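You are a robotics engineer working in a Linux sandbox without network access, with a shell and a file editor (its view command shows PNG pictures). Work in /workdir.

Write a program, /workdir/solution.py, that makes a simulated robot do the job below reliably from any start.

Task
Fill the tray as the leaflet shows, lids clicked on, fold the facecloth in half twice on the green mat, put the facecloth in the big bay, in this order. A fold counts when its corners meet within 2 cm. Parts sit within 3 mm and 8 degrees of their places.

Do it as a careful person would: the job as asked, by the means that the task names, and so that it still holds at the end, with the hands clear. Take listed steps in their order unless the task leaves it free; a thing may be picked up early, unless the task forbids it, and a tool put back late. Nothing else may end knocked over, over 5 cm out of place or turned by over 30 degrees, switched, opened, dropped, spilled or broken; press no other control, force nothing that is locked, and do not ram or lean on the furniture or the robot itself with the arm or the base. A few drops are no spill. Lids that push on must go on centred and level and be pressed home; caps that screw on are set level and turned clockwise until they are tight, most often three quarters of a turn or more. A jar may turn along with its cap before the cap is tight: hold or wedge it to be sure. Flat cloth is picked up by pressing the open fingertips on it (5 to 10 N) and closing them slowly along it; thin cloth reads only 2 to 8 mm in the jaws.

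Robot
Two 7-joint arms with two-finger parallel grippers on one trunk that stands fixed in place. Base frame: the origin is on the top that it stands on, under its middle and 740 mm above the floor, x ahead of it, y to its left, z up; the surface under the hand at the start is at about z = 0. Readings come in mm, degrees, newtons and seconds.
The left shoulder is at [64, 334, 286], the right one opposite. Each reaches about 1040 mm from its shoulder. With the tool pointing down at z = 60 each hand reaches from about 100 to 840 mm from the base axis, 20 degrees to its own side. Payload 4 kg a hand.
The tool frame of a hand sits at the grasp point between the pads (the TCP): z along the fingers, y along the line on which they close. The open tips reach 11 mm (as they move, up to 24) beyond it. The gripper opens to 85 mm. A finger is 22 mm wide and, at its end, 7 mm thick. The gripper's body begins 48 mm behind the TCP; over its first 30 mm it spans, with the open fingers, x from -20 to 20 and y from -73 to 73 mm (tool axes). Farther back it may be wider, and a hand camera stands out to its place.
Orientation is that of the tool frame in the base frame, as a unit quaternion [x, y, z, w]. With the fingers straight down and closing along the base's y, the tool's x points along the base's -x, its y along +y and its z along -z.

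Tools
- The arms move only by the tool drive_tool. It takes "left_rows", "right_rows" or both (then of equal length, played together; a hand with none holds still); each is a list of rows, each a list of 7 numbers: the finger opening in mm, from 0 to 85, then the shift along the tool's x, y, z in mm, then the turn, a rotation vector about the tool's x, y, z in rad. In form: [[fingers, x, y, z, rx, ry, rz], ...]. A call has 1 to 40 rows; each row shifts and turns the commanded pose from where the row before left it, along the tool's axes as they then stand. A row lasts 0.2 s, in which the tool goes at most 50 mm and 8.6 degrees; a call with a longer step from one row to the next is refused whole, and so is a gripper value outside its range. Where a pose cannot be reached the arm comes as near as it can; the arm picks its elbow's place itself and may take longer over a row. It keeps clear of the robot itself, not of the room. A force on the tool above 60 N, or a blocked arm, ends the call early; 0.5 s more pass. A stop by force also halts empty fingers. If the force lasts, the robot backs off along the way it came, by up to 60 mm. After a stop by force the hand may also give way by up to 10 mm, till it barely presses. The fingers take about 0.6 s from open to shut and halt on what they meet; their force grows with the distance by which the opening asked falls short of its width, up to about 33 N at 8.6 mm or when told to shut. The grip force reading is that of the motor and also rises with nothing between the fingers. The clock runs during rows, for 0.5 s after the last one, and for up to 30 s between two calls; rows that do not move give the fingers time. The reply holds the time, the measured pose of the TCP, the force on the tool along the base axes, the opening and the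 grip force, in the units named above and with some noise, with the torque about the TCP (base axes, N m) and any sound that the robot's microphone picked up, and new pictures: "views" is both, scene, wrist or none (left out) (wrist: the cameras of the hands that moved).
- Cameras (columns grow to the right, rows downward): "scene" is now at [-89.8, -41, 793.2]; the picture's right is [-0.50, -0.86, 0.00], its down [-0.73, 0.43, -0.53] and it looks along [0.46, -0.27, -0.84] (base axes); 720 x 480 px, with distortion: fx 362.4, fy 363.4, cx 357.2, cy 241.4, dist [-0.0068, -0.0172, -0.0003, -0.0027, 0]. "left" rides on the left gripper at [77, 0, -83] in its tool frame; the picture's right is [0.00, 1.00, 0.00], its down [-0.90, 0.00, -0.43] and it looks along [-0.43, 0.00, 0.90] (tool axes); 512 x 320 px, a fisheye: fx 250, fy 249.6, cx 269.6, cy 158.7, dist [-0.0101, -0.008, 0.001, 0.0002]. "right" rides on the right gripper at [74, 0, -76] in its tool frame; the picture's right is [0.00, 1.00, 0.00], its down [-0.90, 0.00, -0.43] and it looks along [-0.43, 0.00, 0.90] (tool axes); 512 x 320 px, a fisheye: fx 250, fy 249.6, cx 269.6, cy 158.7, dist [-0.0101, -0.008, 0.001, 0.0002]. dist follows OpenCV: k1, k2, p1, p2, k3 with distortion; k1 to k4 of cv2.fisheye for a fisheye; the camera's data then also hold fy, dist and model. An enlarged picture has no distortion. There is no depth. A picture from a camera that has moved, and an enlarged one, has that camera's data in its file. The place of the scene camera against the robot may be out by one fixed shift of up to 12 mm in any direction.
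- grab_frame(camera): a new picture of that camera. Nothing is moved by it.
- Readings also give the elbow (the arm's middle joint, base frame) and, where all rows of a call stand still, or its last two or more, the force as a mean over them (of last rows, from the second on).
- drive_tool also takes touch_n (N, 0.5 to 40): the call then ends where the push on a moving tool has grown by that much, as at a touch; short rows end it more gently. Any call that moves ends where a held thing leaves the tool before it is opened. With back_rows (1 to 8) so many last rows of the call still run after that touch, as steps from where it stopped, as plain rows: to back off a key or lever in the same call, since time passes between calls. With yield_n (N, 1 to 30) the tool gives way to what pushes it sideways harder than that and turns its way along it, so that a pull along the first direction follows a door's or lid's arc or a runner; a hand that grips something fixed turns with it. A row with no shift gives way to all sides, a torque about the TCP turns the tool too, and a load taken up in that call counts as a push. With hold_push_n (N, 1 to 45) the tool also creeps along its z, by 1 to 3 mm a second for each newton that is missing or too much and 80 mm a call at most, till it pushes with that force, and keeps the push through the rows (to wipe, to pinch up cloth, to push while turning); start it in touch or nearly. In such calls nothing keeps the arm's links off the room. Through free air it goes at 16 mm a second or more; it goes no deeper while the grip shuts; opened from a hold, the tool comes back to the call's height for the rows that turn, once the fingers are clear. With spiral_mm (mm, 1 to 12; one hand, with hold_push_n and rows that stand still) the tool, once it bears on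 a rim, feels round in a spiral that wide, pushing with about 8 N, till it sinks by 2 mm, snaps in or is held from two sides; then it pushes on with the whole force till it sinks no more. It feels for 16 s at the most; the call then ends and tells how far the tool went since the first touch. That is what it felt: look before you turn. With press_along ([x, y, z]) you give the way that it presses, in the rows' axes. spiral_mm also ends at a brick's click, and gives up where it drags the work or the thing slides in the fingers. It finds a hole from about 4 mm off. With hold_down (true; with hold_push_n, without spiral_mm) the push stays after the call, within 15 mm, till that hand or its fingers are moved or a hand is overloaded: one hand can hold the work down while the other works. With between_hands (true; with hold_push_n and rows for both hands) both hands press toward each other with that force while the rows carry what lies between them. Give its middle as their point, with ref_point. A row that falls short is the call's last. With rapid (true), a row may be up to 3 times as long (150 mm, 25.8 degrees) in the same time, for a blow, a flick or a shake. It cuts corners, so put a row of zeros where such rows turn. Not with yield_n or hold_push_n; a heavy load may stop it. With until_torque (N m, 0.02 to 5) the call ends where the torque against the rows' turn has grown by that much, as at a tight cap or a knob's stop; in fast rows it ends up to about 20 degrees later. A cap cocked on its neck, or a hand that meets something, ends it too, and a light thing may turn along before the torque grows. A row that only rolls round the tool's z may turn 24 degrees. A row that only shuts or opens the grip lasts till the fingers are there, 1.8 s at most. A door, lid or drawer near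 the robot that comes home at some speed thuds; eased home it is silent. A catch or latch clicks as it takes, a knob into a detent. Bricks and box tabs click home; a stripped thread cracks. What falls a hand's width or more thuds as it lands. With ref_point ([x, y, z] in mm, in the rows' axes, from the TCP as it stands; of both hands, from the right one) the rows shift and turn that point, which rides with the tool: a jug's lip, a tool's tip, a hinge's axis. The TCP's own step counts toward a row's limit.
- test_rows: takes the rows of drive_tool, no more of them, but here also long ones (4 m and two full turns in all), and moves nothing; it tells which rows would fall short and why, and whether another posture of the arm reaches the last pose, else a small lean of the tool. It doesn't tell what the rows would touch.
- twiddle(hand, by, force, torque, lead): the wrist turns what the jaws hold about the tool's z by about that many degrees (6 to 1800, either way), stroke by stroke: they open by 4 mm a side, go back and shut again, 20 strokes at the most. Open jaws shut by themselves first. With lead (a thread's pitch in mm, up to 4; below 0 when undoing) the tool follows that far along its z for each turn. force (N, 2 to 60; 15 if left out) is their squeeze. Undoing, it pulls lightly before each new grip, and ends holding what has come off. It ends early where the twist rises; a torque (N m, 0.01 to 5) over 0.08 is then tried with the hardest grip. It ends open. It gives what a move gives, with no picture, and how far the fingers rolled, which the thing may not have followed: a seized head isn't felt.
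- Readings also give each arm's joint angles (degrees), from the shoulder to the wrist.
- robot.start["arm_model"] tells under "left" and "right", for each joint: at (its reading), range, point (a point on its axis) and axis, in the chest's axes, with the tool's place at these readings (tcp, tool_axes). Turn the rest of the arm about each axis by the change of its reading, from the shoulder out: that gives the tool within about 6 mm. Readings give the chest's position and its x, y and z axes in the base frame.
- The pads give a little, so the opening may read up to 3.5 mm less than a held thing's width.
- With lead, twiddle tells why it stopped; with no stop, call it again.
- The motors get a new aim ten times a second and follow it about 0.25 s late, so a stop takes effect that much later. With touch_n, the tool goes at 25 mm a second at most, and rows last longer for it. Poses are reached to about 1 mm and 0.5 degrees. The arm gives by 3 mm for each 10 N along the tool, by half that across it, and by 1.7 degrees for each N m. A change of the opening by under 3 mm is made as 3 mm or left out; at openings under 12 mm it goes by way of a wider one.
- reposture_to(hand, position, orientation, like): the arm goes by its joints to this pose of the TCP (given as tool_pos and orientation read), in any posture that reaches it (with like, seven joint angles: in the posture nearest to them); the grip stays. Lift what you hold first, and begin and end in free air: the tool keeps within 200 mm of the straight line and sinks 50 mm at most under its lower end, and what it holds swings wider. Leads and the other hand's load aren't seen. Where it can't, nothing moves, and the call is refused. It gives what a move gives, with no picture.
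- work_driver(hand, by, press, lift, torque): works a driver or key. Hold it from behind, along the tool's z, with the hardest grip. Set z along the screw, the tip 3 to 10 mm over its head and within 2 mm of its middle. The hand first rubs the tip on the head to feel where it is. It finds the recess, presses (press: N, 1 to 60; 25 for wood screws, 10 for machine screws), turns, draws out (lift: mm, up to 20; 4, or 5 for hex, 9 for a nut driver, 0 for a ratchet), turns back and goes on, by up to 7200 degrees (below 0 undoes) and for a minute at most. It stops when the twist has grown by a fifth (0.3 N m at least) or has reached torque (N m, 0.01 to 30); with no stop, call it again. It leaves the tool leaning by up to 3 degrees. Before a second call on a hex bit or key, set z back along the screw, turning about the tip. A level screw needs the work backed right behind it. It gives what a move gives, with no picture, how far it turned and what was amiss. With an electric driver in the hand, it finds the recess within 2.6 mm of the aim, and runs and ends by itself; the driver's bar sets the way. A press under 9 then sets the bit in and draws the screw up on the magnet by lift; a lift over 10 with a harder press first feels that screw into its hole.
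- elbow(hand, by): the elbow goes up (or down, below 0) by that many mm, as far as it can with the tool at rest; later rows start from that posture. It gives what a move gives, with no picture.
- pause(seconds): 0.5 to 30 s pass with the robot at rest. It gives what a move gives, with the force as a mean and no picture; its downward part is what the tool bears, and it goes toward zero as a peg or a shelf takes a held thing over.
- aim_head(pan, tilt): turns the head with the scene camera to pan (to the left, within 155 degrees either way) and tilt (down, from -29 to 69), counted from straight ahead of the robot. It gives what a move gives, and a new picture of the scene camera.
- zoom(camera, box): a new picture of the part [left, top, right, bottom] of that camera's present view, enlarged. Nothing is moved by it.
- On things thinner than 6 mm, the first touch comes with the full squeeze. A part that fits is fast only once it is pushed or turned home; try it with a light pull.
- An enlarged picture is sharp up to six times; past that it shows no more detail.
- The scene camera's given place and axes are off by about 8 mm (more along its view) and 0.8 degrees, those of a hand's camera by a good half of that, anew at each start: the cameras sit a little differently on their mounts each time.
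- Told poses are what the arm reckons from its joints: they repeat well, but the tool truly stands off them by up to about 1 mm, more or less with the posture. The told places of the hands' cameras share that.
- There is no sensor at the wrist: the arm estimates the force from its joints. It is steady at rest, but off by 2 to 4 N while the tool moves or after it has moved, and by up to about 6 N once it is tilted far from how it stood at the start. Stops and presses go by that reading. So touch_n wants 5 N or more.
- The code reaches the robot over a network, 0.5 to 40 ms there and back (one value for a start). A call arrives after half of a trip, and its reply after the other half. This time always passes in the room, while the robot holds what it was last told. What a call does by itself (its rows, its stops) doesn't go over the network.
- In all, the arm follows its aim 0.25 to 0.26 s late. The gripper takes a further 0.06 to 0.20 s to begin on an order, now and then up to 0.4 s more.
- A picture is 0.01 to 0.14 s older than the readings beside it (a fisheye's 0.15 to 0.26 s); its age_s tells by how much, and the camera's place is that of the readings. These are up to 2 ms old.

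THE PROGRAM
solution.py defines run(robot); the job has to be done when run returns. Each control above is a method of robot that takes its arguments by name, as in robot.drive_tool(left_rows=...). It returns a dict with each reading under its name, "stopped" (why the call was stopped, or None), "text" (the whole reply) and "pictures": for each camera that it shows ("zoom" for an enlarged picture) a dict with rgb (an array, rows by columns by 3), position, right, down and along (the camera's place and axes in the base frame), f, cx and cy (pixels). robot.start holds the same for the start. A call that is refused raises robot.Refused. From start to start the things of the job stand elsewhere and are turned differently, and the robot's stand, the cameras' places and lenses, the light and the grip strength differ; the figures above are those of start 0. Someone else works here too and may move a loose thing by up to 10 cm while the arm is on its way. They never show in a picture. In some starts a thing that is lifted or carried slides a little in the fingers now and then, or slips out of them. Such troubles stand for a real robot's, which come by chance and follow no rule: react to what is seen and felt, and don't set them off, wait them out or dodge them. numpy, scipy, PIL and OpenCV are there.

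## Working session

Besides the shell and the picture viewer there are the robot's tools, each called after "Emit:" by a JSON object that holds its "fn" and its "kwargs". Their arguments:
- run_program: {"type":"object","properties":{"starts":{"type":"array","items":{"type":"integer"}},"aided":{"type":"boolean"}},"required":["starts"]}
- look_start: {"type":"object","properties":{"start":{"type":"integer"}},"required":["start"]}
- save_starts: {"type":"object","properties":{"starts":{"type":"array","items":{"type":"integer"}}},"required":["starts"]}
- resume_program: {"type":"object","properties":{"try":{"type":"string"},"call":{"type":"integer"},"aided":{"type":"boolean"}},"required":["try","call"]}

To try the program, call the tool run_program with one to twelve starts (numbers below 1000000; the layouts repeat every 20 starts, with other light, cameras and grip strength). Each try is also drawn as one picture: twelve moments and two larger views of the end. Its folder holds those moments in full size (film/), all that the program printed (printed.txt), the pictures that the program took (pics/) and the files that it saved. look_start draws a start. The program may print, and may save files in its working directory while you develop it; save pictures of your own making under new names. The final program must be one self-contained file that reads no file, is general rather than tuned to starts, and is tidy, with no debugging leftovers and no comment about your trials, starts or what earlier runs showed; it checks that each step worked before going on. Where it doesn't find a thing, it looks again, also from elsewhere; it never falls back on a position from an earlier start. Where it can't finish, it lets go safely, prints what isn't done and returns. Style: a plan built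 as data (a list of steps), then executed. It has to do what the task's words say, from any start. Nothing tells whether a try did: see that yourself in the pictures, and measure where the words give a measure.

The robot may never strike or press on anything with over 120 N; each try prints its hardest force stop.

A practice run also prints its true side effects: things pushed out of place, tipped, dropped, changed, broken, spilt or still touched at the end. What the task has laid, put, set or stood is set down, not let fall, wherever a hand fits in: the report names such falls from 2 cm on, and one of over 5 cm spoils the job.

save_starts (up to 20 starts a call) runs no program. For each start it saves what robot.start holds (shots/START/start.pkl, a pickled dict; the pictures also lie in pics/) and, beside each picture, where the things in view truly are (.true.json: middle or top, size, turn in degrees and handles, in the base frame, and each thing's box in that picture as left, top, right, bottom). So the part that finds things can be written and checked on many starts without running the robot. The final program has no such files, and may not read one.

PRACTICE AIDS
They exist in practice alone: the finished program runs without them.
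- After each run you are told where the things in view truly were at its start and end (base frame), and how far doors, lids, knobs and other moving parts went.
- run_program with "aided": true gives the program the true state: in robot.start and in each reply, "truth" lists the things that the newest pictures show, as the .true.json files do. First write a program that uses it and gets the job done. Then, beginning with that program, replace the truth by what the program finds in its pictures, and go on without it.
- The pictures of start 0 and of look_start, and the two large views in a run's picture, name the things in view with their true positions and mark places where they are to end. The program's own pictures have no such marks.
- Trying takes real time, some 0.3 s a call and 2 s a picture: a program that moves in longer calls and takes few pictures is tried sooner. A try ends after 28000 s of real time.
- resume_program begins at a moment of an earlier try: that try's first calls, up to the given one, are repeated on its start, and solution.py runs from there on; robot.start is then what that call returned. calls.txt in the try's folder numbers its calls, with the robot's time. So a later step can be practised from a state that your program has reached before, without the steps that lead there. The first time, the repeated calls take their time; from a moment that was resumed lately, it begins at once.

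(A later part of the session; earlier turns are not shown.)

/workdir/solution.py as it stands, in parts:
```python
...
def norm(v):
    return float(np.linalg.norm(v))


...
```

Emit:
{"fn": "run_program", "kwargs": {"starts": [1000,1001,1002,1003,1004,1005,1006,1007,1008,1009,1010,1011]}}

```text
start 1000: the program ran to its end; ended at 691 s after 378 calls; force stops 0; side effects: none; picture: runs/038_start1000/film.png
truly, at the start (base frame, mm): soap case middle [451.0, -696.0, 10.0], turned 165.0 degrees; soap bar middle [649.0, -738.0, 12.0], turned 161.0 degrees; pocket comb middle [645.0, -601.0, 25.0], turned 45.0 degrees; toothbrush middle [582.0, -664.0, 68.0], turned -45.0 degrees; toothpaste tube middle [745.0, -601.0, 45.0], turned 160.0 degrees; balm stick middle [549.0, -762.0, 26.0], turned 20.0 degrees; soap case lid middle [627.0, -503.0, 11.0], turned 29.0 degrees; toothbrush cap middle [511.0, -811.0, 32.0], turned -115.0 degrees; balm cap middle [526.0, -600.0, 11.0], turned 88.0 degrees; facecloth middle [205.0, -238.0, 22.0], its own corners [[247.0, -168.0, 12.0], [242.0, -257.0, 2.0], [291.0, -222.0, 3.0], [63.0, -239.0, 3.0]], 24% lying open; green mat top [173.0, -251.0, 0.0], turned -45.0 degrees; big bay top [444.0, -440.0, 8.0], turned -45.0 degrees; tray middle [400.0, -484.0, 17.0], turned -45.0 degrees; brush holder middle [626.0, -620.0, 15.0], turned -45.0 degrees; wash set leaflet middle [649.0, -260.0, 133.0], turned -38.0 degrees
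truly, at the end (base frame, mm): soap case middle [281.0, -535.0, 18.0], turned 135.0 degrees; soap bar middle [282.0, -535.0, 24.0], turned 135.0 degrees; pocket comb middle [328.0, -493.0, 25.0], turned -45.0 degrees; toothbrush middle [404.0, -582.0, 68.0], turned -43.0 degrees; toothpaste tube middle [357.0, -628.0, 53.0], turned 134.0 degrees; balm stick middle [350.0, -577.0, 34.0], turned 25.0 degrees; soap case lid middle [281.0, -535.0, 30.0], turned -45.0 degrees; toothbrush cap middle [404.0, -582.0, 100.0], turned -156.0 degrees; balm cap middle [350.0, -577.0, 53.0], turned 80.0 degrees; facecloth middle [447.0, -429.0, 20.0], its own corners [[460.0, -335.0, 33.0], [448.0, -325.0, 20.0], [444.0, -331.0, 17.0], [451.0, -331.0, 11.0]], 26% lying open; green mat top [173.0, -251.0, 0.0], turned -45.0 degrees; big bay top [444.0, -440.0, 8.0], turned -45.0 degrees; tray middle [400.0, -484.0, 17.0], turned -45.0 degrees; brush holder middle [626.0, -620.0, 15.0], turned -45.0 degrees; wash set leaflet middle [649.0, -260.0, 133.0], turned -38.0 degrees
The job is done.

start 1001: the program ran to its end; ended at 695 s after 375 calls; force stops 0; side effects: none; picture: runs/038_start1001/film.png
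truly, at the start (base frame, mm): soap case middle [489.0, -744.0, 10.0], turned -19.0 degrees; soap bar middle [476.0, -626.0, 12.0], turned 48.0 degrees; pocket comb middle [714.0, -501.0, 25.0], turned 42.0 degrees; toothbrush middle [648.0, -560.0, 68.0], turned -48.0 degrees; toothpaste tube middle [535.0, -660.0, 45.0], turned 161.0 degrees; balm stick middle [566.0, -812.0, 26.0], turned -52.0 degrees; soap case lid middle [798.0, -573.0, 11.0], turned 29.0 degrees; toothbrush cap middle [395.0, -692.0, 32.0], turned 159.0 degrees; balm cap middle [631.0, -651.0, 11.0], turned 28.0 degrees; facecloth middle [143.0, -178.0, 21.0], its own corners [[129.0, -112.0, 22.0], [180.0, -174.0, 2.0], [165.0, -120.0, 3.0], [18.0, -249.0, 6.0]], 24% lying open; green mat top [173.0, -251.0, 0.0], turned -45.0 degrees; big bay top [444.0, -440.0, 8.0], turned -45.0 degrees; wash set leaflet middle [630.0, -140.0, 133.0], turned -40.0 degrees; tray middle [400.0, -484.0, 17.0], turned -45.0 degrees; brush holder middle [694.0, -519.0, 15.0], turned -48.0 degrees
truly, at the end (base frame, mm): soap case middle [280.0, -536.0, 18.0], turned -45.0 degrees; soap bar middle [280.0, -536.0, 24.0], turned 134.0 degrees; pocket comb middle [329.0, -494.0, 25.0], turned -44.0 degrees; toothbrush middle [404.0, -582.0, 68.0], turned -44.0 degrees; toothpaste tube middle [357.0, -629.0, 53.0], turned 135.0 degrees; balm stick middle [351.0, -577.0, 34.0], turned -58.0 degrees; soap case lid middle [280.0, -536.0, 30.0], turned 136.0 degrees; toothbrush cap middle [404.0, -582.0, 100.0], turned 122.0 degrees; balm cap middle [351.0, -577.0, 53.0], turned 11.0 degrees; facecloth middle [444.0, -427.0, 21.0], its own corners [[452.0, -328.0, 11.0], [440.0, -326.0, 16.0], [443.0, -323.0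, 21.0], [446.0, -335.0, 29.0]], 25% lying open; green mat top [173.0, -251.0, 0.0], turned -45.0 degrees; big bay top [444.0, -440.0, 8.0], turned -45.0 degrees; tray middle [400.0, -484.0, 17.0], turned -45.0 degrees; brush holder middle [694.0, -519.0, 15.0], turned -48.0 degrees; wash set leaflet middle [630.0, -140.0, 133.0], turned -40.0 degrees
The job is done.

start 1002: the program ran to its end; ended at 1675 s after 796 calls; force stops 0; side effects: none; picture: runs/038_start1002/film.png
truly, at the start (base frame, mm): soap case middle [435.0, -702.0, 10.0], turned -146.0 degrees; soap bar middle [595.0, -874.0, 12.0], turned -51.0 degrees; pocket comb middle [631.0, -599.0, 25.0], turned 48.0 degrees; toothbrush middle [572.0, -666.0, 68.0], turned -42.0 degrees; toothpaste tube middle [609.0, -502.0, 45.0], turned -21.0 degrees; balm stick middle [707.0, -724.0, 26.0], turned 53.0 degrees; soap case lid middle [552.0, -564.0, 11.0], turned -145.0 degrees; toothbrush cap middle [698.0, -651.0, 32.0], turned 70.0 degrees; balm cap middle [490.0, -610.0, 11.0], turned 170.0 degrees; facecloth middle [112.0, -214.0, 21.0], its own corners [[109.0, -142.0, 18.0], [152.0, -211.0, 2.0], [170.0, -147.0, 3.0], [-18.0, -282.0, 5.0]], 24% lying open; green mat top [173.0, -251.0, 0.0], turned -45.0 degrees; big bay top [444.0, -440.0, 8.0], turned -45.0 degrees; brush holder middle [613.0, -619.0, 15.0], turned -42.0 degrees; tray middle [400.0, -484.0, 17.0], turned -45.0 degrees; wash set leaflet middle [668.0, -296.0, 133.0], turned -46.0 degrees
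truly, at the end (base frame, mm): soap case middle [280.0, -536.0, 18.0], turned 135.0 degrees; soap bar middle [281.0, -535.0, 24.0], turned -46.0 degrees; pocket comb middle [328.0, -494.0, 25.0], turned -45.0 degrees; toothbrush middle [404.0, -582.0, 68.0], turned -43.0 degrees; toothpaste tube middle [357.0, -630.0, 53.0], turned -45.0 degrees; balm stick middle [350.0, -577.0, 34.0], turned 34.0 degrees; soap case lid middle [280.0, -536.0, 30.0], turned 135.0 degrees; toothbrush cap middle [404.0, -582.0, 100.0], turned 8.0 degrees; balm cap middle [350.0, -577.0, 53.0], turned 159.0 degrees; facecloth middle [444.0, -436.0, 21.0], its own corners [[445.0, -336.0, 11.0], [435.0, -335.0, 16.0], [454.0, -338.0, 19.0], [449.0, -341.0, 28.0]], 26% lying open; green mat top [173.0, -251.0, 0.0], turned -45.0 degrees; big bay top [444.0, -440.0, 8.0], turned -45.0 degrees; tray middle [400.0, -484.0, 17.0], turned -45.0 degrees; brush holder middle [613.0, -619.0, 15.0], turned -42.0 degrees; wash set leaflet middle [668.0, -296.0, 133.0], turned -46.0 degrees
Could not put the facecloth in the big bay: the facecloth's corners do not meet in the big bay.
The job is done.

start 1003: the program ran to its end; ended at 717 s after 381 calls; force stops 0; side effects: none; picture: runs/038_start1003/film.png
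truly, at the start (base frame, mm): soap case middle [610.0, -789.0, 10.0], turned -41.0 degrees; soap bar middle [439.0, -735.0, 12.0], turned 168.0 degrees; pocket comb middle [627.0, -637.0, 25.0], turned 41.0 degrees; toothbrush middle [559.0, -695.0, 68.0], turned -49.0 degrees; toothpaste tube middle [720.0, -729.0, 45.0], turned 119.0 degrees; balm stick middle [691.0, -682.0, 26.0], turned 130.0 degrees; soap case lid middle [579.0, -547.0, 11.0], turned 67.0 degrees; toothbrush cap middle [394.0, -682.0, 32.0], turned 125.0 degrees; balm cap middle [744.0, -649.0, 11.0], turned 90.0 degrees; facecloth middle [186.0, -208.0, 22.0], its own corners [[202.0, -138.0, 18.0], [224.0, -219.0, 2.0], [253.0, -166.0, 3.0], [41.0, -217.0, 5.0]], 23% lying open; green mat top [173.0, -251.0, 0.0], turned -45.0 degrees; big bay top [444.0, -440.0, 8.0], turned -45.0 degrees; wash set leaflet middle [609.0, -259.0, 133.0], turned -48.0 degrees; tray middle [400.0, -484.0, 17.0], turned -45.0 degrees; brush holder middle [606.0, -654.0, 15.0], turned -49.0 degrees
truly, at the end (base frame, mm): soap case middle [281.0, -535.0, 18.0], turned -45.0 degrees; soap bar middle [280.0, -536.0, 24.0], turned 135.0 degrees; pocket comb middle [329.0, -494.0, 25.0], turned -46.0 degrees; toothbrush middle [404.0, -581.0, 68.0], turned -44.0 degrees; toothpaste tube middle [358.0, -628.0, 53.0], turned 129.0 degrees; balm stick middle [350.0, -577.0, 34.0], turned 110.0 degrees; soap case lid middle [281.0, -535.0, 30.0], turned 135.0 degrees; toothbrush cap middle [404.0, -581.0, 100.0], turned 105.0 degrees; balm cap middle [350.0, -577.0, 53.0], turned 157.0 degrees; facecloth middle [445.0, -430.0, 21.0], its own corners [[457.0, -330.0, 11.0], [447.0, -333.0, 19.0], [460.0, -334.0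, 21.0], [465.0, -334.0, 30.0]], 26% lying open; green mat top [173.0, -251.0, 0.0], turned -45.0 degrees; big bay top [444.0, -440.0, 8.0], turned -45.0 degrees; tray middle [400.0, -484.0, 17.0], turned -45.0 degrees; wash set leaflet middle [609.0, -259.0, 133.0], turned -48.0 degrees; brush holder middle [606.0, -654.0, 15.0], turned -49.0 degrees
The job is done.

start 1004: the program ran to its end; ended at 704 s after 380 calls; force stops 0; side effects: none; picture: runs/038_start1004/film.png
truly, at the start (base frame, mm): soap case middle [652.0, -790.0, 10.0], turned -26.0 degrees; soap bar middle [477.0, -673.0, 12.0], turned -144.0 degrees; pocket comb middle [620.0, -631.0, 25.0], turned 41.0 degrees; toothbrush middle [552.0, -689.0, 68.0], turned -49.0 degrees; toothpaste tube middle [523.0, -575.0, 45.0], turned -4.0 degrees; balm stick middle [685.0, -554.0, 26.0], turned 51.0 degrees; soap case lid middle [619.0, -510.0, 11.0], turned 46.0 degrees; toothbrush cap middle [697.0, -640.0, 32.0], turned 169.0 degrees; balm cap middle [523.0, -820.0, 11.0], turned 55.0 degrees; facecloth middle [95.0, -212.0, 22.0], its own corners [[120.0, -147.0, 14.0], [130.0, -225.0, 3.0], [141.0, -170.0, 4.0], [-48.0, -223.0, 3.0]], 23% lying open; green mat top [173.0, -251.0, 0.0], turned -45.0 degrees; big bay top [444.0, -440.0, 8.0], turned -45.0 degrees; tray middle [400.0, -484.0, 17.0], turned -45.0 degrees; brush holder middle [599.0, -648.0, 15.0], turned -49.0 degrees; wash set leaflet middle [671.0, -256.0, 133.0], turned -50.0 degrees
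truly, at the end (base frame, mm): soap case middle [281.0, -535.0, 18.0], turned 136.0 degrees; soap bar middle [282.0, -534.0, 24.0], turned 136.0 degrees; pocket comb middle [328.0, -494.0, 25.0], turned -45.0 degrees; toothbrush middle [404.0, -582.0, 68.0], turned -42.0 degrees; toothpaste tube middle [357.0, -629.0, 53.0], turned -45.0 degrees; balm stick middle [351.0, -576.0, 34.0], turned 20.0 degrees; soap case lid middle [281.0, -535.0, 30.0], turned -44.0 degrees; toothbrush cap middle [404.0, -582.0, 100.0], turned 85.0 degrees; balm cap middle [351.0, -576.0, 53.0], turned 56.0 degrees; facecloth middle [447.0, -429.0, 20.0], its own corners [[447.0, -329.0, 11.0], [442.0, -328.0, 17.0], [447.0, -325.0, 21.0], [451.0, -337.0, 30.0]], 26% lying open; green mat top [173.0, -251.0, 0.0], turned -45.0 degrees; big bay top [444.0, -440.0, 8.0], turned -45.0 degrees; tray middle [400.0, -484.0, 17.0], turned -45.0 degrees; brush holder middle [599.0, -648.0, 15.0], turned -49.0 degrees; wash set leaflet middle [671.0, -256.0, 133.0], turned -50.0 degrees
The job is done.

start 1005: the program ran to its end; ended at 1028 s after 510 calls; force stops 0; side effects: none; picture: runs/038_start1005/film.png
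truly, at the start (base frame, mm): soap case middle [457.0, -745.0, 10.0], turned 107.0 degrees; soap bar middle [794.0, -536.0, 12.0], turned 44.0 degrees; pocket comb middle [652.0, -585.0, 25.0], turned 45.0 degrees; toothbrush middle [589.0, -648.0, 68.0], turned -45.0 degrees; toothpaste tube middle [717.0, -668.0, 45.0], turned 119.0 degrees; balm stick middle [497.0, -842.0, 26.0], turned -81.0 degrees; soap case lid middle [571.0, -538.0, 11.0], turned 32.0 degrees; toothbrush cap middle [556.0, -789.0, 32.0], turned -141.0 degrees; balm cap middle [488.0, -675.0, 11.0], turned -118.0 degrees; facecloth middle [156.0, -165.0, 21.0], its own corners [[152.0, -96.0, 18.0], [195.0, -163.0, 2.0], [220.0, -100.0, 3.0], [25.0, -233.0, 4.0]], 24% lying open; green mat top [173.0, -251.0, 0.0], turned -45.0 degrees; big bay top [444.0, -440.0, 8.0], turned -45.0 degrees; tray middle [400.0, -484.0, 17.0], turned -45.0 degrees; brush holder middle [633.0, -605.0, 15.0], turned -45.0 degrees; wash set leaflet middle [592.0, -166.0, 133.0], turned -61.0 degrees
truly, at the end (base frame, mm): soap case middle [280.0, -535.0, 18.0], turned 135.0 degrees; soap bar middle [280.0, -535.0, 24.0], turned -45.0 degrees; pocket comb middle [328.0, -494.0, 25.0], turned -45.0 degrees; toothbrush middle [404.0, -582.0, 68.0], turned -43.0 degrees; toothpaste tube middle [357.0, -629.0, 53.0], turned 135.0 degrees; balm stick middle [350.0, -576.0, 34.0], turned -80.0 degrees; soap case lid middle [280.0, -535.0, 30.0], turned 136.0 degrees; toothbrush cap middle [404.0, -582.0, 100.0], turned 168.0 degrees; balm cap middle [350.0, -576.0, 53.0], turned -120.0 degrees; facecloth middle [443.0, -431.0, 21.0], its own corners [[448.0, -327.0, 20.0], [444.0, -331.0, 15.0], [450.0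, -332.0, 11.0], [453.0, -339.0, 33.0]], 26% lying open; green mat top [173.0, -251.0, 0.0], turned -45.0 degrees; big bay top [444.0, -440.0, 8.0], turned -45.0 degrees; tray middle [400.0, -484.0, 17.0], turned -45.0 degrees; brush holder middle [633.0, -605.0, 15.0], turned -45.0 degrees; wash set leaflet middle [592.0, -166.0, 133.0], turned -61.0 degrees
Could not put the facecloth in the big bay: the facecloth's corners do not meet in the big bay.
The job is done.

start 1006: the program ran to its end; ended at 3069 s after 1229 calls; force stops 0; side effects: none; picture: runs/038_start1006/film.png
truly, at the start (base frame, mm): soap case middle [432.0, -705.0, 10.0], turned 43.0 degrees; soap bar middle [514.0, -621.0, 12.0], turned 45.0 degrees; pocket comb middle [684.0, -565.0, 25.0], turned 35.0 degrees; toothbrush middle [612.0, -617.0, 68.0], turned -55.0 degrees; toothpaste tube middle [746.0, -622.0, 45.0], turned -48.0 degrees; balm stick middle [464.0, -788.0, 26.0], turned 148.0 degrees; soap case lid middle [577.0, -521.0, 11.0], turned 41.0 degrees; toothbrush cap middle [633.0, -446.0, 32.0], turned 127.0 degrees; balm cap middle [669.0, -691.0, 11.0], turned -32.0 degrees; facecloth middle [105.0, -163.0, 22.0], its own corners [[136.0, -96.0, 27.0], [138.0, -186.0, 2.0], [181.0, -133.0, 3.0], [-34.0, -153.0, 3.0]], 24% lying open; green mat top [173.0, -251.0, 0.0], turned -45.0 degrees; big bay top [444.0, -440.0, 8.0], turned -45.0 degrees; wash set leaflet middle [667.0, -278.0, 133.0], turned -50.0 degrees; tray middle [400.0, -484.0, 17.0], turned -45.0 degrees
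truly, at the end (base frame, mm): soap case middle [280.0, -537.0, 18.0], turned -45.0 degrees; soap bar middle [279.0, -536.0, 24.0], turned -45.0 degrees; pocket comb middle [328.0, -495.0, 25.0], turned -45.0 degrees; toothbrush middle [403.0, -582.0, 68.0], turned -43.0 degrees; toothpaste tube middle [357.0, -629.0, 53.0], turned -45.0 degrees; balm stick middle [350.0, -578.0, 34.0], turned 152.0 degrees; soap case lid middle [280.0, -537.0, 30.0], turned -44.0 degrees; toothbrush cap middle [403.0, -582.0, 100.0], turned 69.0 degrees; balm cap middle [350.0, -578.0, 53.0], turned -72.0 degrees; facecloth middle [286.0, -347.0, 23.0], its own corners [[226.0, -204.0, 10.0], [346.0, -351.0, 4.0], [286.0, -331.0, 32.0], [253.0, -233.0, 11.0]], 32% lying open; green mat top [173.0, -251.0, 0.0], turned -45.0 degrees; big bay top [443.0, -440.0, 8.0], turned -45.0 degrees; tray middle [399.0, -485.0, 17.0], turned -45.0 degrees; brush holder middle [663.0, -581.0, 15.0], turned -55.0 degrees; wash set leaflet middle [667.0, -278.0, 133.0], turned -50.0 degrees
Could not put the pocket comb in its place: the pocket comb does not sit in its place.
Could not put the facecloth in the big bay: the facecloth's corners do not meet in the big bay.
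Could not put the facecloth in the big bay: the facecloth's corners do not meet in the big bay.
Could not put the facecloth in the big bay: the facecloth's corners do not meet in the big bay.
Could not fold the facecloth in half: the first fold did not come right.
Could not fold the facecloth in half: the first fold did not come right.
Not done: fold the facecloth in half; fold it in half again; find the big bay; put the facecloth in the big bay; check the packed tray.

start 1007: the program ran to its end; ended at 1159 s after 549 calls; force stops 0; side effects: none; picture: runs/038_start1007/film.png
truly, at the start (base frame, mm): soap case middle [455.0, -725.0, 10.0], turned 30.0 degrees; soap bar middle [526.0, -578.0, 12.0], turned -110.0 degrees; pocket comb middle [629.0, -592.0, 25.0], turned 47.0 degrees; toothbrush middle [569.0, -658.0, 68.0], turned -43.0 degrees; toothpaste tube middle [596.0, -836.0, 45.0], turned -50.0 degrees; balm stick middle [611.0, -784.0, 26.0], turned 1.0 degrees; soap case lid middle [656.0, -452.0, 11.0], turned 40.0 degrees; toothbrush cap middle [513.0, -822.0, 32.0], turned 110.0 degrees; balm cap middle [710.0, -637.0, 11.0], turned 44.0 degrees; facecloth middle [148.0, -167.0, 21.0], its own corners [[135.0, -90.0, 11.0], [186.0, -160.0, 2.0], [202.0, -99.0, 3.0], [20.0, -246.0, 5.0]], 23% lying open; green mat top [173.0, -251.0, 0.0], turned -45.0 degrees; big bay top [444.0, -440.0, 8.0], turned -45.0 degrees; wash set leaflet middle [664.0, -208.0, 133.0], turned -44.0 degrees; tray middle [400.0, -484.0, 17.0], turned -45.0 degrees; brush holder middle [611.0, -612.0, 15.0], turned -43.0 degrees
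truly, at the end (base frame, mm): soap case middle [277.0, -536.0, 18.0], turned -44.0 degrees; soap bar middle [278.0, -535.0, 24.0], turned -44.0 degrees; pocket comb middle [324.0, -494.0, 25.0], turned -44.0 degrees; toothbrush middle [401.0, -582.0, 68.0], turned -43.0 degrees; toothpaste tube middle [355.0, -628.0, 53.0], turned -45.0 degrees; balm stick middle [348.0, -577.0, 34.0], turned 1.0 degrees; soap case lid middle [277.0, -536.0, 30.0], turned -44.0 degrees; toothbrush cap middle [401.0, -582.0, 100.0], turned 63.0 degrees; balm cap middle [348.0, -577.0, 53.0], turned 38.0 degrees; facecloth middle [439.0, -431.0, 21.0], its own corners [[444.0, -331.0, 11.0], [436.0, -330.0, 17.0], [440.0, -328.0, 22.0], [438.0, -338.0, 29.0]], 26% lying open; green mat top [173.0, -251.0, 0.0], turned -45.0 degrees; big bay top [439.0, -439.0, 8.0], turned -44.0 degrees; tray middle [395.0, -484.0, 17.0], turned -44.0 degrees; brush holder middle [611.0, -612.0, 15.0], turned -43.0 degrees; wash set leaflet middle [664.0, -208.0, 133.0], turned -44.0 degrees
The job is done.

start 1008: the program ran to its end; ended at 712 s after 383 calls; force stops 0; side effects: none; picture: runs/038_start1008/film.png
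truly, at the start (base frame, mm): soap case middle [448.0, -706.0, 10.0], turned 75.0 degrees; soap bar middle [770.0, -653.0, 12.0], turned -124.0 degrees; pocket comb middle [628.0, -621.0, 25.0], turned 48.0 degrees; toothbrush middle [568.0, -687.0, 68.0], turned -42.0 degrees; toothpaste tube middle [617.0, -539.0, 45.0], turned 39.0 degrees; balm stick middle [586.0, -488.0, 26.0], turned -46.0 degrees; soap case lid middle [522.0, -589.0, 11.0], turned 42.0 degrees; toothbrush cap middle [484.0, -800.0, 32.0], turned 72.0 degrees; balm cap middle [634.0, -763.0, 11.0], turned -47.0 degrees; facecloth middle [120.0, -155.0, 22.0], its own corners [[130.0, -78.0, 17.0], [157.0, -161.0, 2.0], [191.0, -126.0, 20.0], [-16.0, -191.0, 5.0]], 22% lying open; green mat top [173.0, -251.0, 0.0], turned -45.0 degrees; big bay top [444.0, -440.0, 8.0], turned -45.0 degrees; tray middle [400.0, -484.0, 17.0], turned -45.0 degrees; brush holder middle [610.0, -641.0, 15.0], turned -42.0 degrees; wash set leaflet middle [672.0, -297.0, 133.0], turned -50.0 degrees
truly, at the end (base frame, mm): soap case middle [280.0, -535.0, 18.0], turned 135.0 degrees; soap bar middle [281.0, -535.0, 24.0], turned 136.0 degrees; pocket comb middle [328.0, -493.0, 25.0], turned -45.0 degrees; toothbrush middle [404.0, -581.0, 68.0], turned -44.0 degrees; toothpaste tube middle [357.0, -628.0, 53.0], turned -46.0 degrees; balm stick middle [351.0, -576.0, 34.0], turned -53.0 degrees; soap case lid middle [280.0, -535.0, 30.0], turned 135.0 degrees; toothbrush cap middle [404.0, -581.0, 100.0], turned 23.0 degrees; balm cap middle [351.0, -576.0, 53.0], turned -47.0 degrees; facecloth middle [442.0, -434.0, 21.0], its own corners [[450.0, -336.0, 11.0], [439.0, -336.0, 18.0], [449.0, -331.0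, 21.0], [453.0, -340.0, 28.0]], 27% lying open; green mat top [173.0, -251.0, 0.0], turned -45.0 degrees; big bay top [444.0, -440.0, 8.0], turned -45.0 degrees; tray middle [400.0, -484.0, 17.0], turned -45.0 degrees; brush holder middle [610.0, -641.0, 15.0], turned -42.0 degrees; wash set leaflet middle [672.0, -297.0, 133.0], turned -50.0 degrees
The job is done.

start 1009: the program ran to its end; ended at 1273 s after 615 calls; force stops 0; side effects: none; picture: runs/038_start1009/film.png
truly, at the start (base frame, mm): soap case middle [441.0, -678.0, 10.0], turned 62.0 degrees; soap bar middle [690.0, -456.0, 12.0], turned -48.0 degrees; pocket comb middle [652.0, -585.0, 25.0], turned 45.0 degrees; toothbrush middle [589.0, -648.0, 68.0], turned -45.0 degrees; toothpaste tube middle [540.0, -842.0, 45.0], turned 11.0 degrees; balm stick middle [297.0, -676.0, 26.0], turned -77.0 degrees; soap case lid middle [728.0, -666.0, 11.0], turned 73.0 degrees; toothbrush cap middle [556.0, -549.0, 32.0], turned -74.0 degrees; balm cap middle [528.0, -581.0, 11.0], turned 147.0 degrees; facecloth middle [137.0, -183.0, 23.0], its own corners [[159.0, -119.0, 21.0], [173.0, -197.0, 3.0], [193.0, -131.0, 3.0], [11.0, -203.0, 4.0]], 22% lying open; green mat top [173.0, -251.0, 0.0], turned -45.0 degrees; big bay top [444.0, -440.0, 8.0], turned -45.0 degrees; wash set leaflet middle [521.0, -166.0, 133.0], turned -53.0 degrees; tray middle [400.0, -484.0, 17.0], turned -45.0 degrees; brush holder middle [633.0, -605.0, 15.0], turned -45.0 degrees
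truly, at the end (base frame, mm): soap case middle [280.0, -535.0, 18.0], turned 135.0 degrees; soap bar middle [281.0, -533.0, 24.0], turned -45.0 degrees; pocket comb middle [327.0, -495.0, 25.0], turned -45.0 degrees; toothbrush middle [403.0, -582.0, 68.0], turned -44.0 degrees; toothpaste tube middle [357.0, -628.0, 53.0], turned -46.0 degrees; balm stick middle [350.0, -576.0, 34.0], turned -59.0 degrees; soap case lid middle [280.0, -535.0, 30.0], turned 135.0 degrees; toothbrush cap middle [403.0, -582.0, 100.0], turned -142.0 degrees; balm cap middle [350.0, -576.0, 53.0], turned 167.0 degrees; facecloth middle [445.0, -429.0, 20.0], its own corners [[448.0, -322.0, 28.0], [453.0, -337.0, 31.0], [444.0, -331.0, 11.0], [440.0, -329.0, 18.0]], 27% lying open; green mat top [173.0, -251.0, 0.0], turned -45.0 degrees; big bay top [444.0, -440.0, 8.0], turned -45.0 degrees; tray middle [400.0, -484.0, 17.0], turned -45.0 degrees; brush holder middle [633.0, -605.0, 15.0], turned -45.0 degrees; wash set leaflet middle [521.0, -166.0, 133.0], turned -53.0 degrees
Could not put the facecloth in the big bay: the facecloth's corners do not meet in the big bay.
The job is done.

start 1010: the program ran to its end; ended at 993 s after 525 calls; force stops 0; side effects: none; picture: runs/038_start1010/film.png
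truly, at the start (base frame, mm): soap case middle [775.0, -621.0, 10.0], turned 1.0 degrees; soap bar middle [468.0, -675.0, 12.0], turned 56.0 degrees; pocket comb middle [638.0, -608.0, 25.0], turned 42.0 degrees; toothbrush middle [571.0, -667.0, 68.0], turned -48.0 degrees; toothpaste tube middle [505.0, -766.0, 45.0], turned -54.0 degrees; balm stick middle [547.0, -715.0, 26.0], turned 109.0 degrees; soap case lid middle [574.0, -526.0, 11.0], turned 41.0 degrees; toothbrush cap middle [585.0, -807.0, 32.0], turned 49.0 degrees; balm cap middle [445.0, -739.0, 11.0], turned 137.0 degrees; facecloth middle [166.0, -189.0, 22.0], its own corners [[158.0, -119.0, 18.0], [203.0, -189.0, 2.0], [217.0, -137.0, 4.0], [36.0, -252.0, 5.0]], 23% lying open; green mat top [173.0, -251.0, 0.0], turned -45.0 degrees; big bay top [444.0, -440.0, 8.0], turned -45.0 degrees; wash set leaflet middle [629.0, -214.0, 133.0], turned -26.0 degrees; tray middle [400.0, -484.0, 17.0], turned -45.0 degrees
truly, at the end (base frame, mm): soap case middle [281.0, -535.0, 18.0], turned 135.0 degrees; soap bar middle [281.0, -535.0, 24.0], turned -44.0 degrees; pocket comb middle [329.0, -494.0, 25.0], turned -45.0 degrees; toothbrush middle [404.0, -582.0, 68.0], turned -43.0 degrees; toothpaste tube middle [357.0, -629.0, 53.0], turned -46.0 degrees; balm stick middle [350.0, -576.0, 34.0], turned 143.0 degrees; soap case lid middle [281.0, -535.0, 30.0], turned -45.0 degrees; toothbrush cap middle [404.0, -582.0, 100.0], turned 8.0 degrees; balm cap middle [350.0, -576.0, 53.0], turned 135.0 degrees; facecloth middle [444.0, -429.0, 21.0], its own corners [[452.0, -332.0, 11.0], [438.0, -331.0, 17.0], [450.0, -327.0, 20.0], [453.0, -332.0, 33.0]], 26% lying open; green mat top [173.0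, -251.0, 0.0], turned -45.0 degrees; big bay top [444.0, -440.0, 8.0], turned -45.0 degrees; tray middle [400.0, -484.0, 17.0], turned -45.0 degrees; brush holder middle [618.0, -626.0, 15.0], turned -48.0 degrees; wash set leaflet middle [629.0, -214.0, 133.0], turned -26.0 degrees
The job is done.

start 1011: the program ran to its end; ended at 702 s after 383 calls; force stops 0; side effects: none; picture: runs/038_start1011/film.png
truly, at the start (base frame, mm): soap case middle [518.0, -607.0, 10.0], turned -163.0 degrees; soap bar middle [666.0, -720.0, 12.0], turned -54.0 degrees; pocket comb middle [629.0, -612.0, 25.0], turned 46.0 degrees; toothbrush middle [567.0, -675.0, 68.0], turned -44.0 degrees; toothpaste tube middle [471.0, -791.0, 45.0], turned -8.0 degrees; balm stick middle [498.0, -713.0, 26.0], turned -139.0 degrees; soap case lid middle [609.0, -508.0, 11.0], turned -146.0 degrees; toothbrush cap middle [741.0, -641.0, 32.0], turned -166.0 degrees; balm cap middle [453.0, -672.0, 11.0], turned -173.0 degrees; facecloth middle [113.0, -166.0, 22.0], its own corners [[132.0, -98.0, 21.0], [151.0, -174.0, 2.0], [193.0, -145.0, 10.0], [-26.0, -192.0, 3.0]], 23% lying open; green mat top [173.0, -251.0, 0.0], turned -45.0 degrees; big bay top [444.0, -440.0, 8.0], turned -45.0 degrees; wash set leaflet middle [605.0, -188.0, 133.0], turned -62.0 degrees; tray middle [400.0, -484.0, 17.0], turned -45.0 degrees; brush holder middle [610.0, -631.0, 15.0], turned -44.0 degrees
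truly, at the end (base frame, mm): soap case middle [280.0, -535.0, 18.0], turned 135.0 degrees; soap bar middle [280.0, -535.0, 24.0], turned -44.0 degrees; pocket comb middle [328.0, -493.0, 25.0], turned -45.0 degrees; toothbrush middle [404.0, -582.0, 68.0], turned -42.0 degrees; toothpaste tube middle [357.0, -629.0, 53.0], turned -46.0 degrees; balm stick middle [350.0, -576.0, 34.0], turned -138.0 degrees; soap case lid middle [280.0, -535.0, 30.0], turned 135.0 degrees; toothbrush cap middle [404.0, -582.0, 100.0], turned 151.0 degrees; balm cap middle [350.0, -576.0, 53.0], turned -169.0 degrees; facecloth middle [442.0, -430.0, 21.0], its own corners [[444.0, -328.0, 11.0], [440.0, -329.0, 18.0], [434.0, -330.0, 22.0], [445.0, -337.0, 32.0]], 27% lying open; green mat top [173.0, -251.0, 0.0], turned -45.0 degrees; big bay top [444.0, -440.0, 8.0], turned -45.0 degrees; tray middle [400.0, -484.0, 17.0], turned -45.0 degrees; brush holder middle [610.0, -631.0, 15.0], turned -44.0 degrees; wash set leaflet middle [605.0, -188.0, 133.0], turned -62.0 degrees
The job is done.
```

```bash
cd /workdir; cp solution.py solution_038.py; cp -r src src_bak_038; cat > jd.py <<'EOF'
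import numpy as np,itertools
C={1000:[[460.0, -335.0, 33.0], [448.0, -325.0, 20.0], [444.0, -331.0, 17.0], [451.0, -331.0, 11.0]],
1001:[[452.0, -328.0, 11.0], [440.0, -326.0, 16.0], [443.0, -323.0, 21.0], [446.0, -335.0, 29.0]],
1002:[[445.0, -336.0, 11.0], [435.0, -335.0, 16.0], [454.0, -338.0, 19.0], [449.0, -341.0, 28.0]],
1003:[[457.0, -330.0, 11.0], [447.0, -333.0, 19.0], [460.0, -334.0, 21.0], [465.0, -334.0, 30.0]],
1004:[[447.0, -329.0, 11.0], [442.0, -328.0, 17.0], [447.0, -325.0, 21.0], [451.0, -337.0, 30.0]],
1005:[[448.0, -327.0, 20.0], [444.0, -331.0, 15.0], [450.0, -332.0, 11.0], [453.0, -339.0, 33.0]],
1007:[[444.0, -331.0, 11.0], [436.0, -330.0, 17.0], [440.0, -328.0, 22.0], [438.0, -338.0, 29.0]],
1008:[[450.0, -336.0, 11.0], [439.0, -336.0, 18.0], [449.0, -331.0, 21.0], [453.0, -340.0, 28.0]],
1009:[[448.0, -322.0, 28.0], [453.0, -337.0, 31.0], [444.0, -331.0, 11.0], [440.0, -329.0, 18.0]],
1010:[[452.0, -332.0, 11.0], [438.0, -331.0, 17.0], [450.0, -327.0, 20.0], [453.0, -332.0, 33.0]],
1011:[[444.0, -328.0, 11.0], [440.0, -329.0, 18.0], [434.0, -330.0, 22.0], [445.0, -337.0, 32.0]]}
for k,c in C.items():
    c=np.array(c); print(k,'h %.1f  3d %.1f'%(max(np.linalg.norm((a-b)[:2]) for a,b in itertools.combinations(c,2)),max(np.linalg.norm(a-b) for a,b in itertools.combinations(c,2))))
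EOF
python3 jd.py; ls runs/038_start1006 runs/038_start1006/film; ls runs/038_start1006/pics | wc -l; head -30 runs/038_start1006/calls.txt | cut -c1-200
```

```text
1000 h 16.5  3d 24.1
1001 h 12.4  3d 20.2
1002 h 19.2  3d 19.5
1003 h 18.0  3d 21.1
1004 h 12.7  3d 21.0
1005 h 13.0  3d 23.3
1007 h 10.2  3d 20.2
1008 h 14.6  3d 17.7
1009 h 15.8  3d 22.7
1010 h 15.0  3d 22.0
1011 h 13.0  3d 22.9
runs/038_start1006:
calls.txt
film
film.png
pics
printed.txt
solution.py

runs/038_start1006/film:
00_0s.png
01_65s.png
02_156s.png
03_246s.png
04_431s.png
05_665s.png
06_1098s.png
07_1555s.png
08_1915s.png
09_2238s.png
10_2755s.png
11_3069s.png
754
1 4.7 s drive_tool
2 4.7 s zoom
3 12.9 s drive_tool
4 12.9 s zoom
5 18.3 s drive_tool
6 18.3 s zoom
7 22.7 s drive_tool
8 22.7 s zoom
9 24.6 s drive_tool
10 24.7 s zoom
11 28.8 s drive_tool
12 28.9 s zoom
13 33.0 s drive_tool
14 33.0 s zoom
15 46.2 s drive_tool
16 46.2 s zoom
17 49.3 s drive_tool
18 49.3 s zoom
19 64.5 s drive_tool
20 64.5 s zoom
21 67.0 s drive_tool
22 67.0 s zoom
23 69.7 s drive_tool
24 69.8 s zoom
25 72.2 s drive_tool
26 72.2 s zoom
27 105.2 s drive_tool
28 105.2 s zoom
29 105.3 s zoom
30 105.3 s zoom
```

View /workdir/runs/038_start1006/film.png

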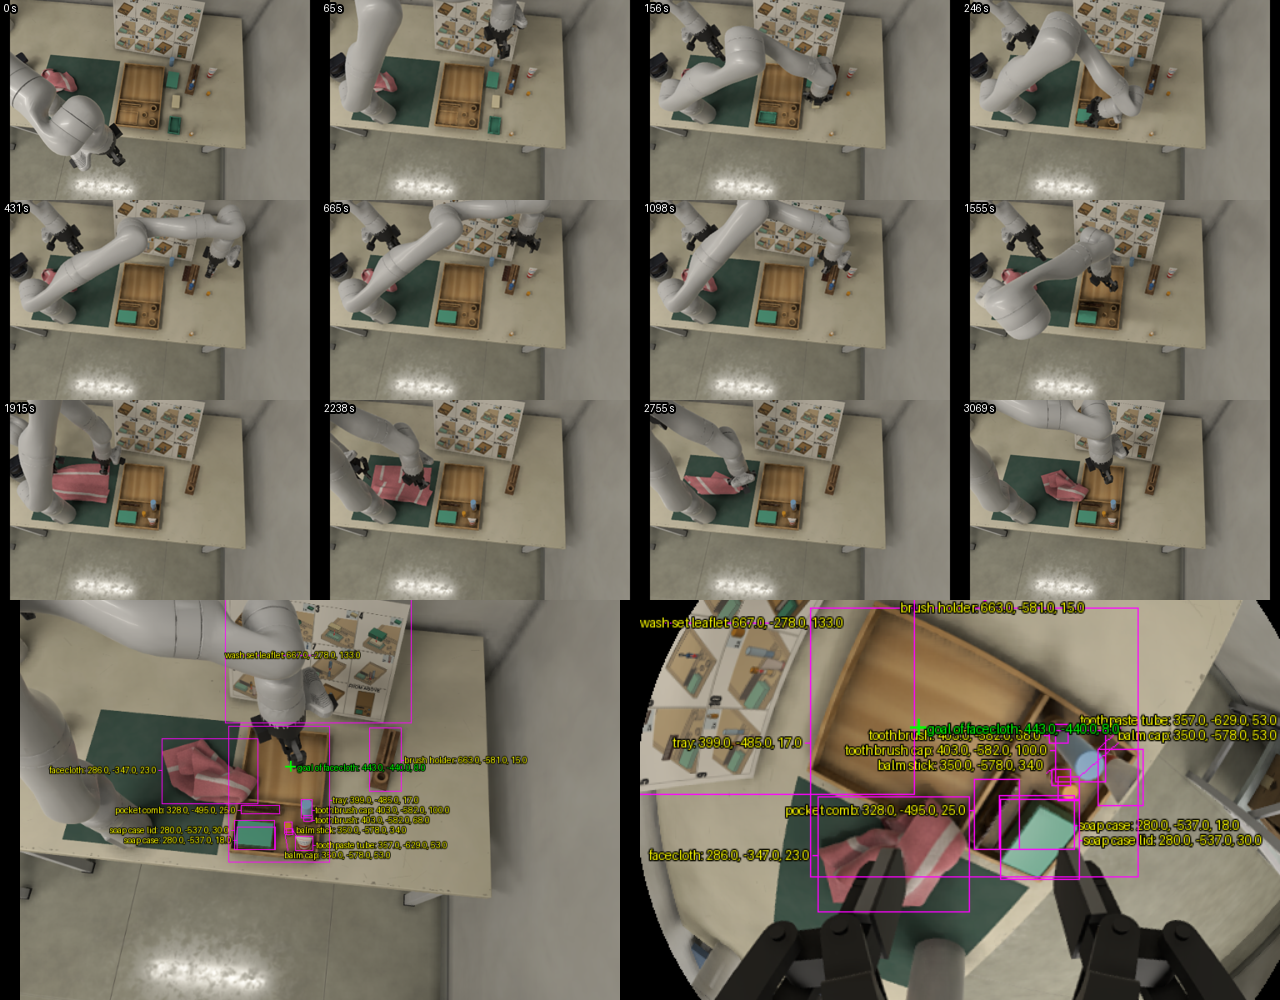

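View /workdir/runs/038_start1000/film.png

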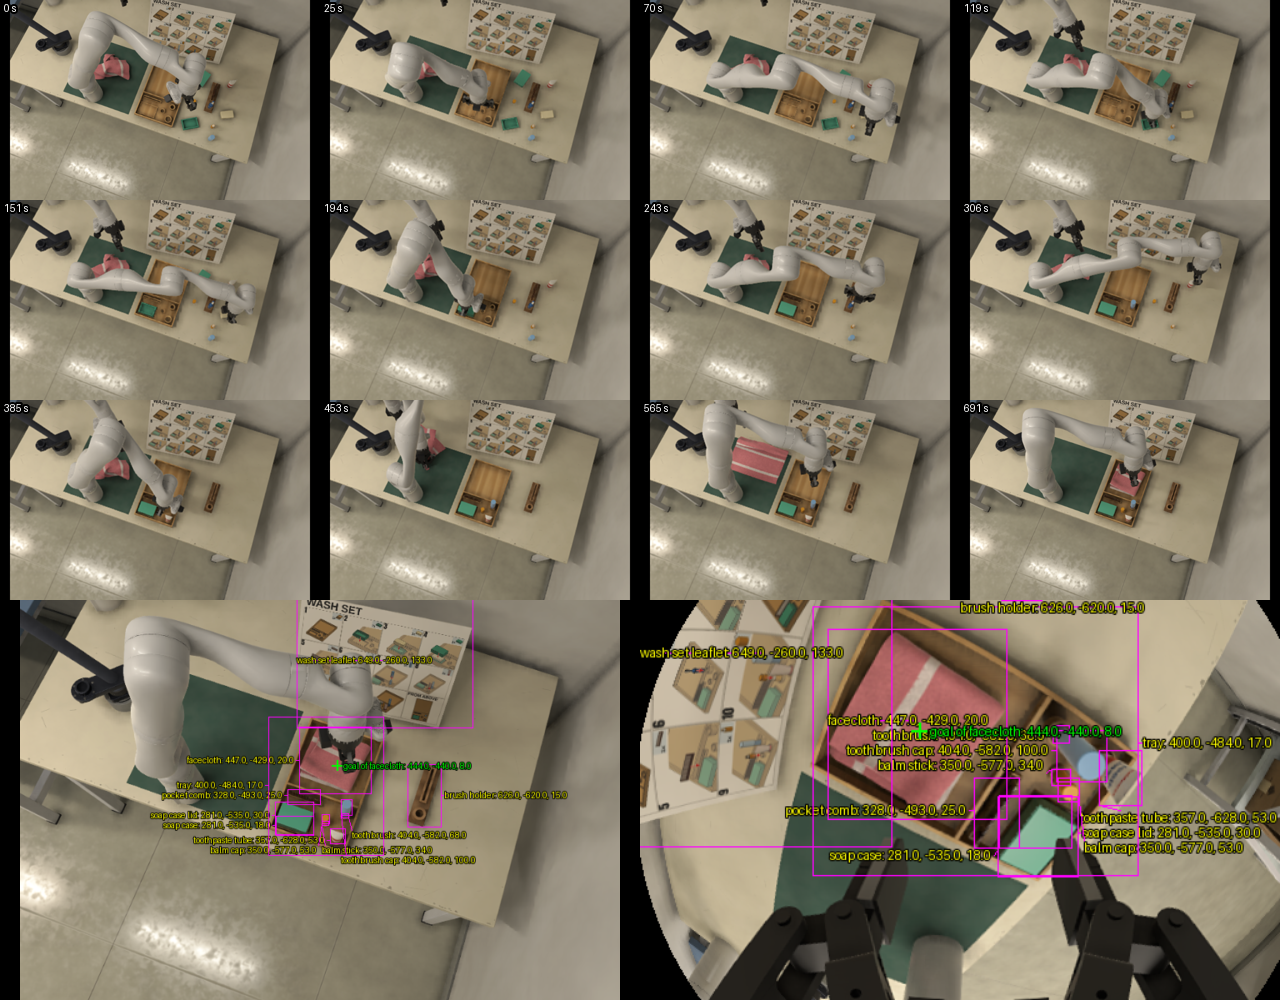

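```bash
cd /workdir && for s in 1000 1001 1002 1003 1004 1005 1006 1007 1008 1009 1010 1011; do echo "== $s"; grep -vE "^[0-9]+ [0-9.]+ s (drive_tool|zoom|pause|test_rows)$" runs/038_start$s/calls.txt | cut -c1-160 | head -12; done; ls runs/038_start1006/pics | sed -n '1,12p'; cat runs/038_start1006/pics/$(ls runs/038_start1006/pics | grep json | sed -n 10p); sed -n '/^def put_in_place/,/^def check_tray/p' solution.py; sed -n '/^def fetch_cloth/,/^def stow_cloth/p' solution.py
```

```text
== 1000
302 526.0 s reposture_to
347 616.8 s reposture_to
356 640.0 s reposture_to
== 1001
300 528.2 s reposture_to
353 643.0 s reposture_to
== 1002
263 436.6 s reposture_to
319 584.0 s reposture_to
358 662.2 s reposture_to
425 829.5 s reposture_to
428 836.8 s reposture_to
491 967.5 s reposture_to
506 1005.8 s reposture_to
566 1132.1 s reposture_to
595 1185.3 s reposture_to
648 1315.0 s reposture_to
678 1398.3 s reposture_to
720 1508.1 s reposture_to
== 1003
350 642.0 s reposture_to
359 665.8 s reposture_to
== 1004
305 536.0 s reposture_to
358 650.4 s reposture_to
== 1005
293 529.1 s reposture_to
346 644.4 s reposture_to
433 857.8 s reposture_to
479 951.5 s reposture_to
488 975.3 s reposture_to
== 1006
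685 1792.4 s reposture_to
771 1993.2 s reposture_to
780 2016.8 s reposture_to
848 2173.7 s reposture_to
918 2334.1 s reposture_to
928 2357.1 s reposture_to
979 2468.4 s reposture_to
1062 2667.0 s reposture_to
1109 2788.3 s reposture_to
1139 2867.2 s reposture_to
1185 2964.4 s reposture_to
1194 2988.1 s reposture_to
== 1007
473 990.6 s reposture_to
476 996.7 s reposture_to
527 1106.4 s reposture_to
== 1008
265 432.1 s reposture_to
321 579.3 s reposture_to
360 657.5 s reposture_to
368 675.0 s reposture_to
== 1009
356 644.1 s reposture_to
444 852.8 s reposture_to
469 916.0 s reposture_to
539 1103.5 s reposture_to
592 1216.1 s reposture_to
600 1232.9 s reposture_to
== 1010
341 606.5 s reposture_to
387 696.7 s reposture_to
400 731.1 s reposture_to
502 939.3 s reposture_to
510 956.8 s reposture_to
== 1011
267 428.1 s reposture_to
361 649.2 s reposture_to
000_left.json
000_left.png
000_right.json
000_right.png
000_scene.json
000_scene.png
002_zoom.json
002_zoom.png
005_zoom.json
005_zoom.png
008_zoom.json
008_zoom.png
{"position": [274.8, -611.9, 208.2], "right": [-0.7053, 0.7089, 0.0041], "down": [0.6407, 0.635, 0.4316], "along": [0.3034, 0.307, -0.9021], "f": 400.2, "cx": 252.2, "cy": 296.8, "age_s": 0.189}def put_in_place(bench, seat):
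    """Seats a part. A lid counts as home when it has clicked; any other part when the pictures show it in place."""
    rig, hand, part = bench.rig, bench.rig.right, seat.part
    if part not in bench.poses:
        find_fallen(bench, part, hand.pose.at)
    for _ in range(16):
        target = choose_target(bench, hand, seat)
        if target is None:
            drag_free(bench, hand, part)
            continue
        taken = take(bench, hand, target)
        if taken:
            clicks = rig.clicks
            try:
                put(bench, hand, target, *taken)
            except Slipped:
                hand.shift(UP * 60, speed=CARRYING, fingers=opened(taken[0], 2.5))
                find_fallen(bench, part, hand.pose.at)
                continue
            if not seat.has_part(bench):
                find_fallen(bench, part, bench.poses[part].at)
            elif is_seated(bench, hand, seat) or (seat.clicks and rig.clicks > clicks):
                return
    raise StepFailed(f"the {part.name} does not sit in its place")


def check_tray(bench):
def fetch_cloth(bench):
    """Takes a cloth that was folded or stowed amiss by its top layer, and draws it out over the mat."""
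    right, mat = bench.rig.right, bench.poses[MAT]
    park(bench, bench.rig.left)
    for aside in ([0, 10, 0], [20, -15, 0], [-20, -15, 0], [40, 10, 0]):
        right.fingers = 85.0
        point = Spread(bench, [bench.look_from(right, mat @ [150, 70, 420], mat.yaw + 90)], 15).outline.mean(0) + aside
        if pinch_top_layer(bench, right, at_height(point, BIG_BAY.at[2] * bench.is_over_tray(mat @ point)), 4):
            with contextlib.suppress(Slipped):
                draw_out(bench, right)
                bench.open_corners = []
            let_go(right)
        if not bench.open_corners:
            return


def first_fold(bench):
    """Works the cloth open till a hem lies bare on the far side, then on the near side, and folds that one over."""
    if bench.open_corners:
        fetch_cloth(bench)
    bare = setbacks = 0
    while bench.rig.readings["t"] < PATIENCE:
        park(bench, bench.rig.right)
        spread = watch_cloth(bench, bench.rig.left)
        bench.rig.left.tuck_elbow()
        hem = bare and spread.hem(bare)
        if not hem:
            hem, bare, setbacks = spread.rough_hem(), 1, setbacks + 1
        hem = setbacks < 3 and hem
        try:
            if not hem or not take_hem(bench, hem, *((14, 44, 0) if bare > 0 else (-3, 42, 3))):
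                open_cloth(bench, watch_cloth(bench, bench.rig.left) if hem else spread)
                bare, setbacks = 1, 0
            elif bare > 0:
                lay_away(bench)
                bare = -1
            elif fold_hem_over(bench):
                return
            else:
                bare, setbacks = 1, setbacks + 1
        except Slipped:
            put_cloth_down(bench)
            bare = 0
    raise StepFailed("the first fold did not come right")


def second_fold(bench):
    """The right hand takes the right end of the strip and lays it on the left one."""
    right, (start, end) = bench.rig.right, bench.open_corners
    hem = standing(*start.at, heading(start.along_hem))
    left_end, right_end = (hem.inverse @ [start.outer, end.outer])[:, 0]
    park(bench, bench.rig.left)
    if not pinch(bench, right, hem @ [right_end + 3, -60, 0], [hem.yaw + 180], 48, 5):
        raise Slipped
    way = [(right_end - 66, 50), (right_end - 110, 94), (left_end + 148, 107), (left_end + 91, 78), (left_end + 47, 34)]
    lead(bench, {right: hem @ [(x, -58, z) for x, z in way]}, [facing_of(bench, right)], CARRYING, rest=2)
    let_go(right)
    park(bench, right)
    bench.open_corners = [OpenCorner(hem @ [5, 0, 0], hem.axes[:, 0], -hem.axes[:, 1])]
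    gap = corner_gap(bench, bench.rig.left, bench.open_corners[0], 12)
    if gap > SQUARE_GAP:
        raise StepFailed("the corners of the second fold do not meet")


def stow_cloth(bench):
```

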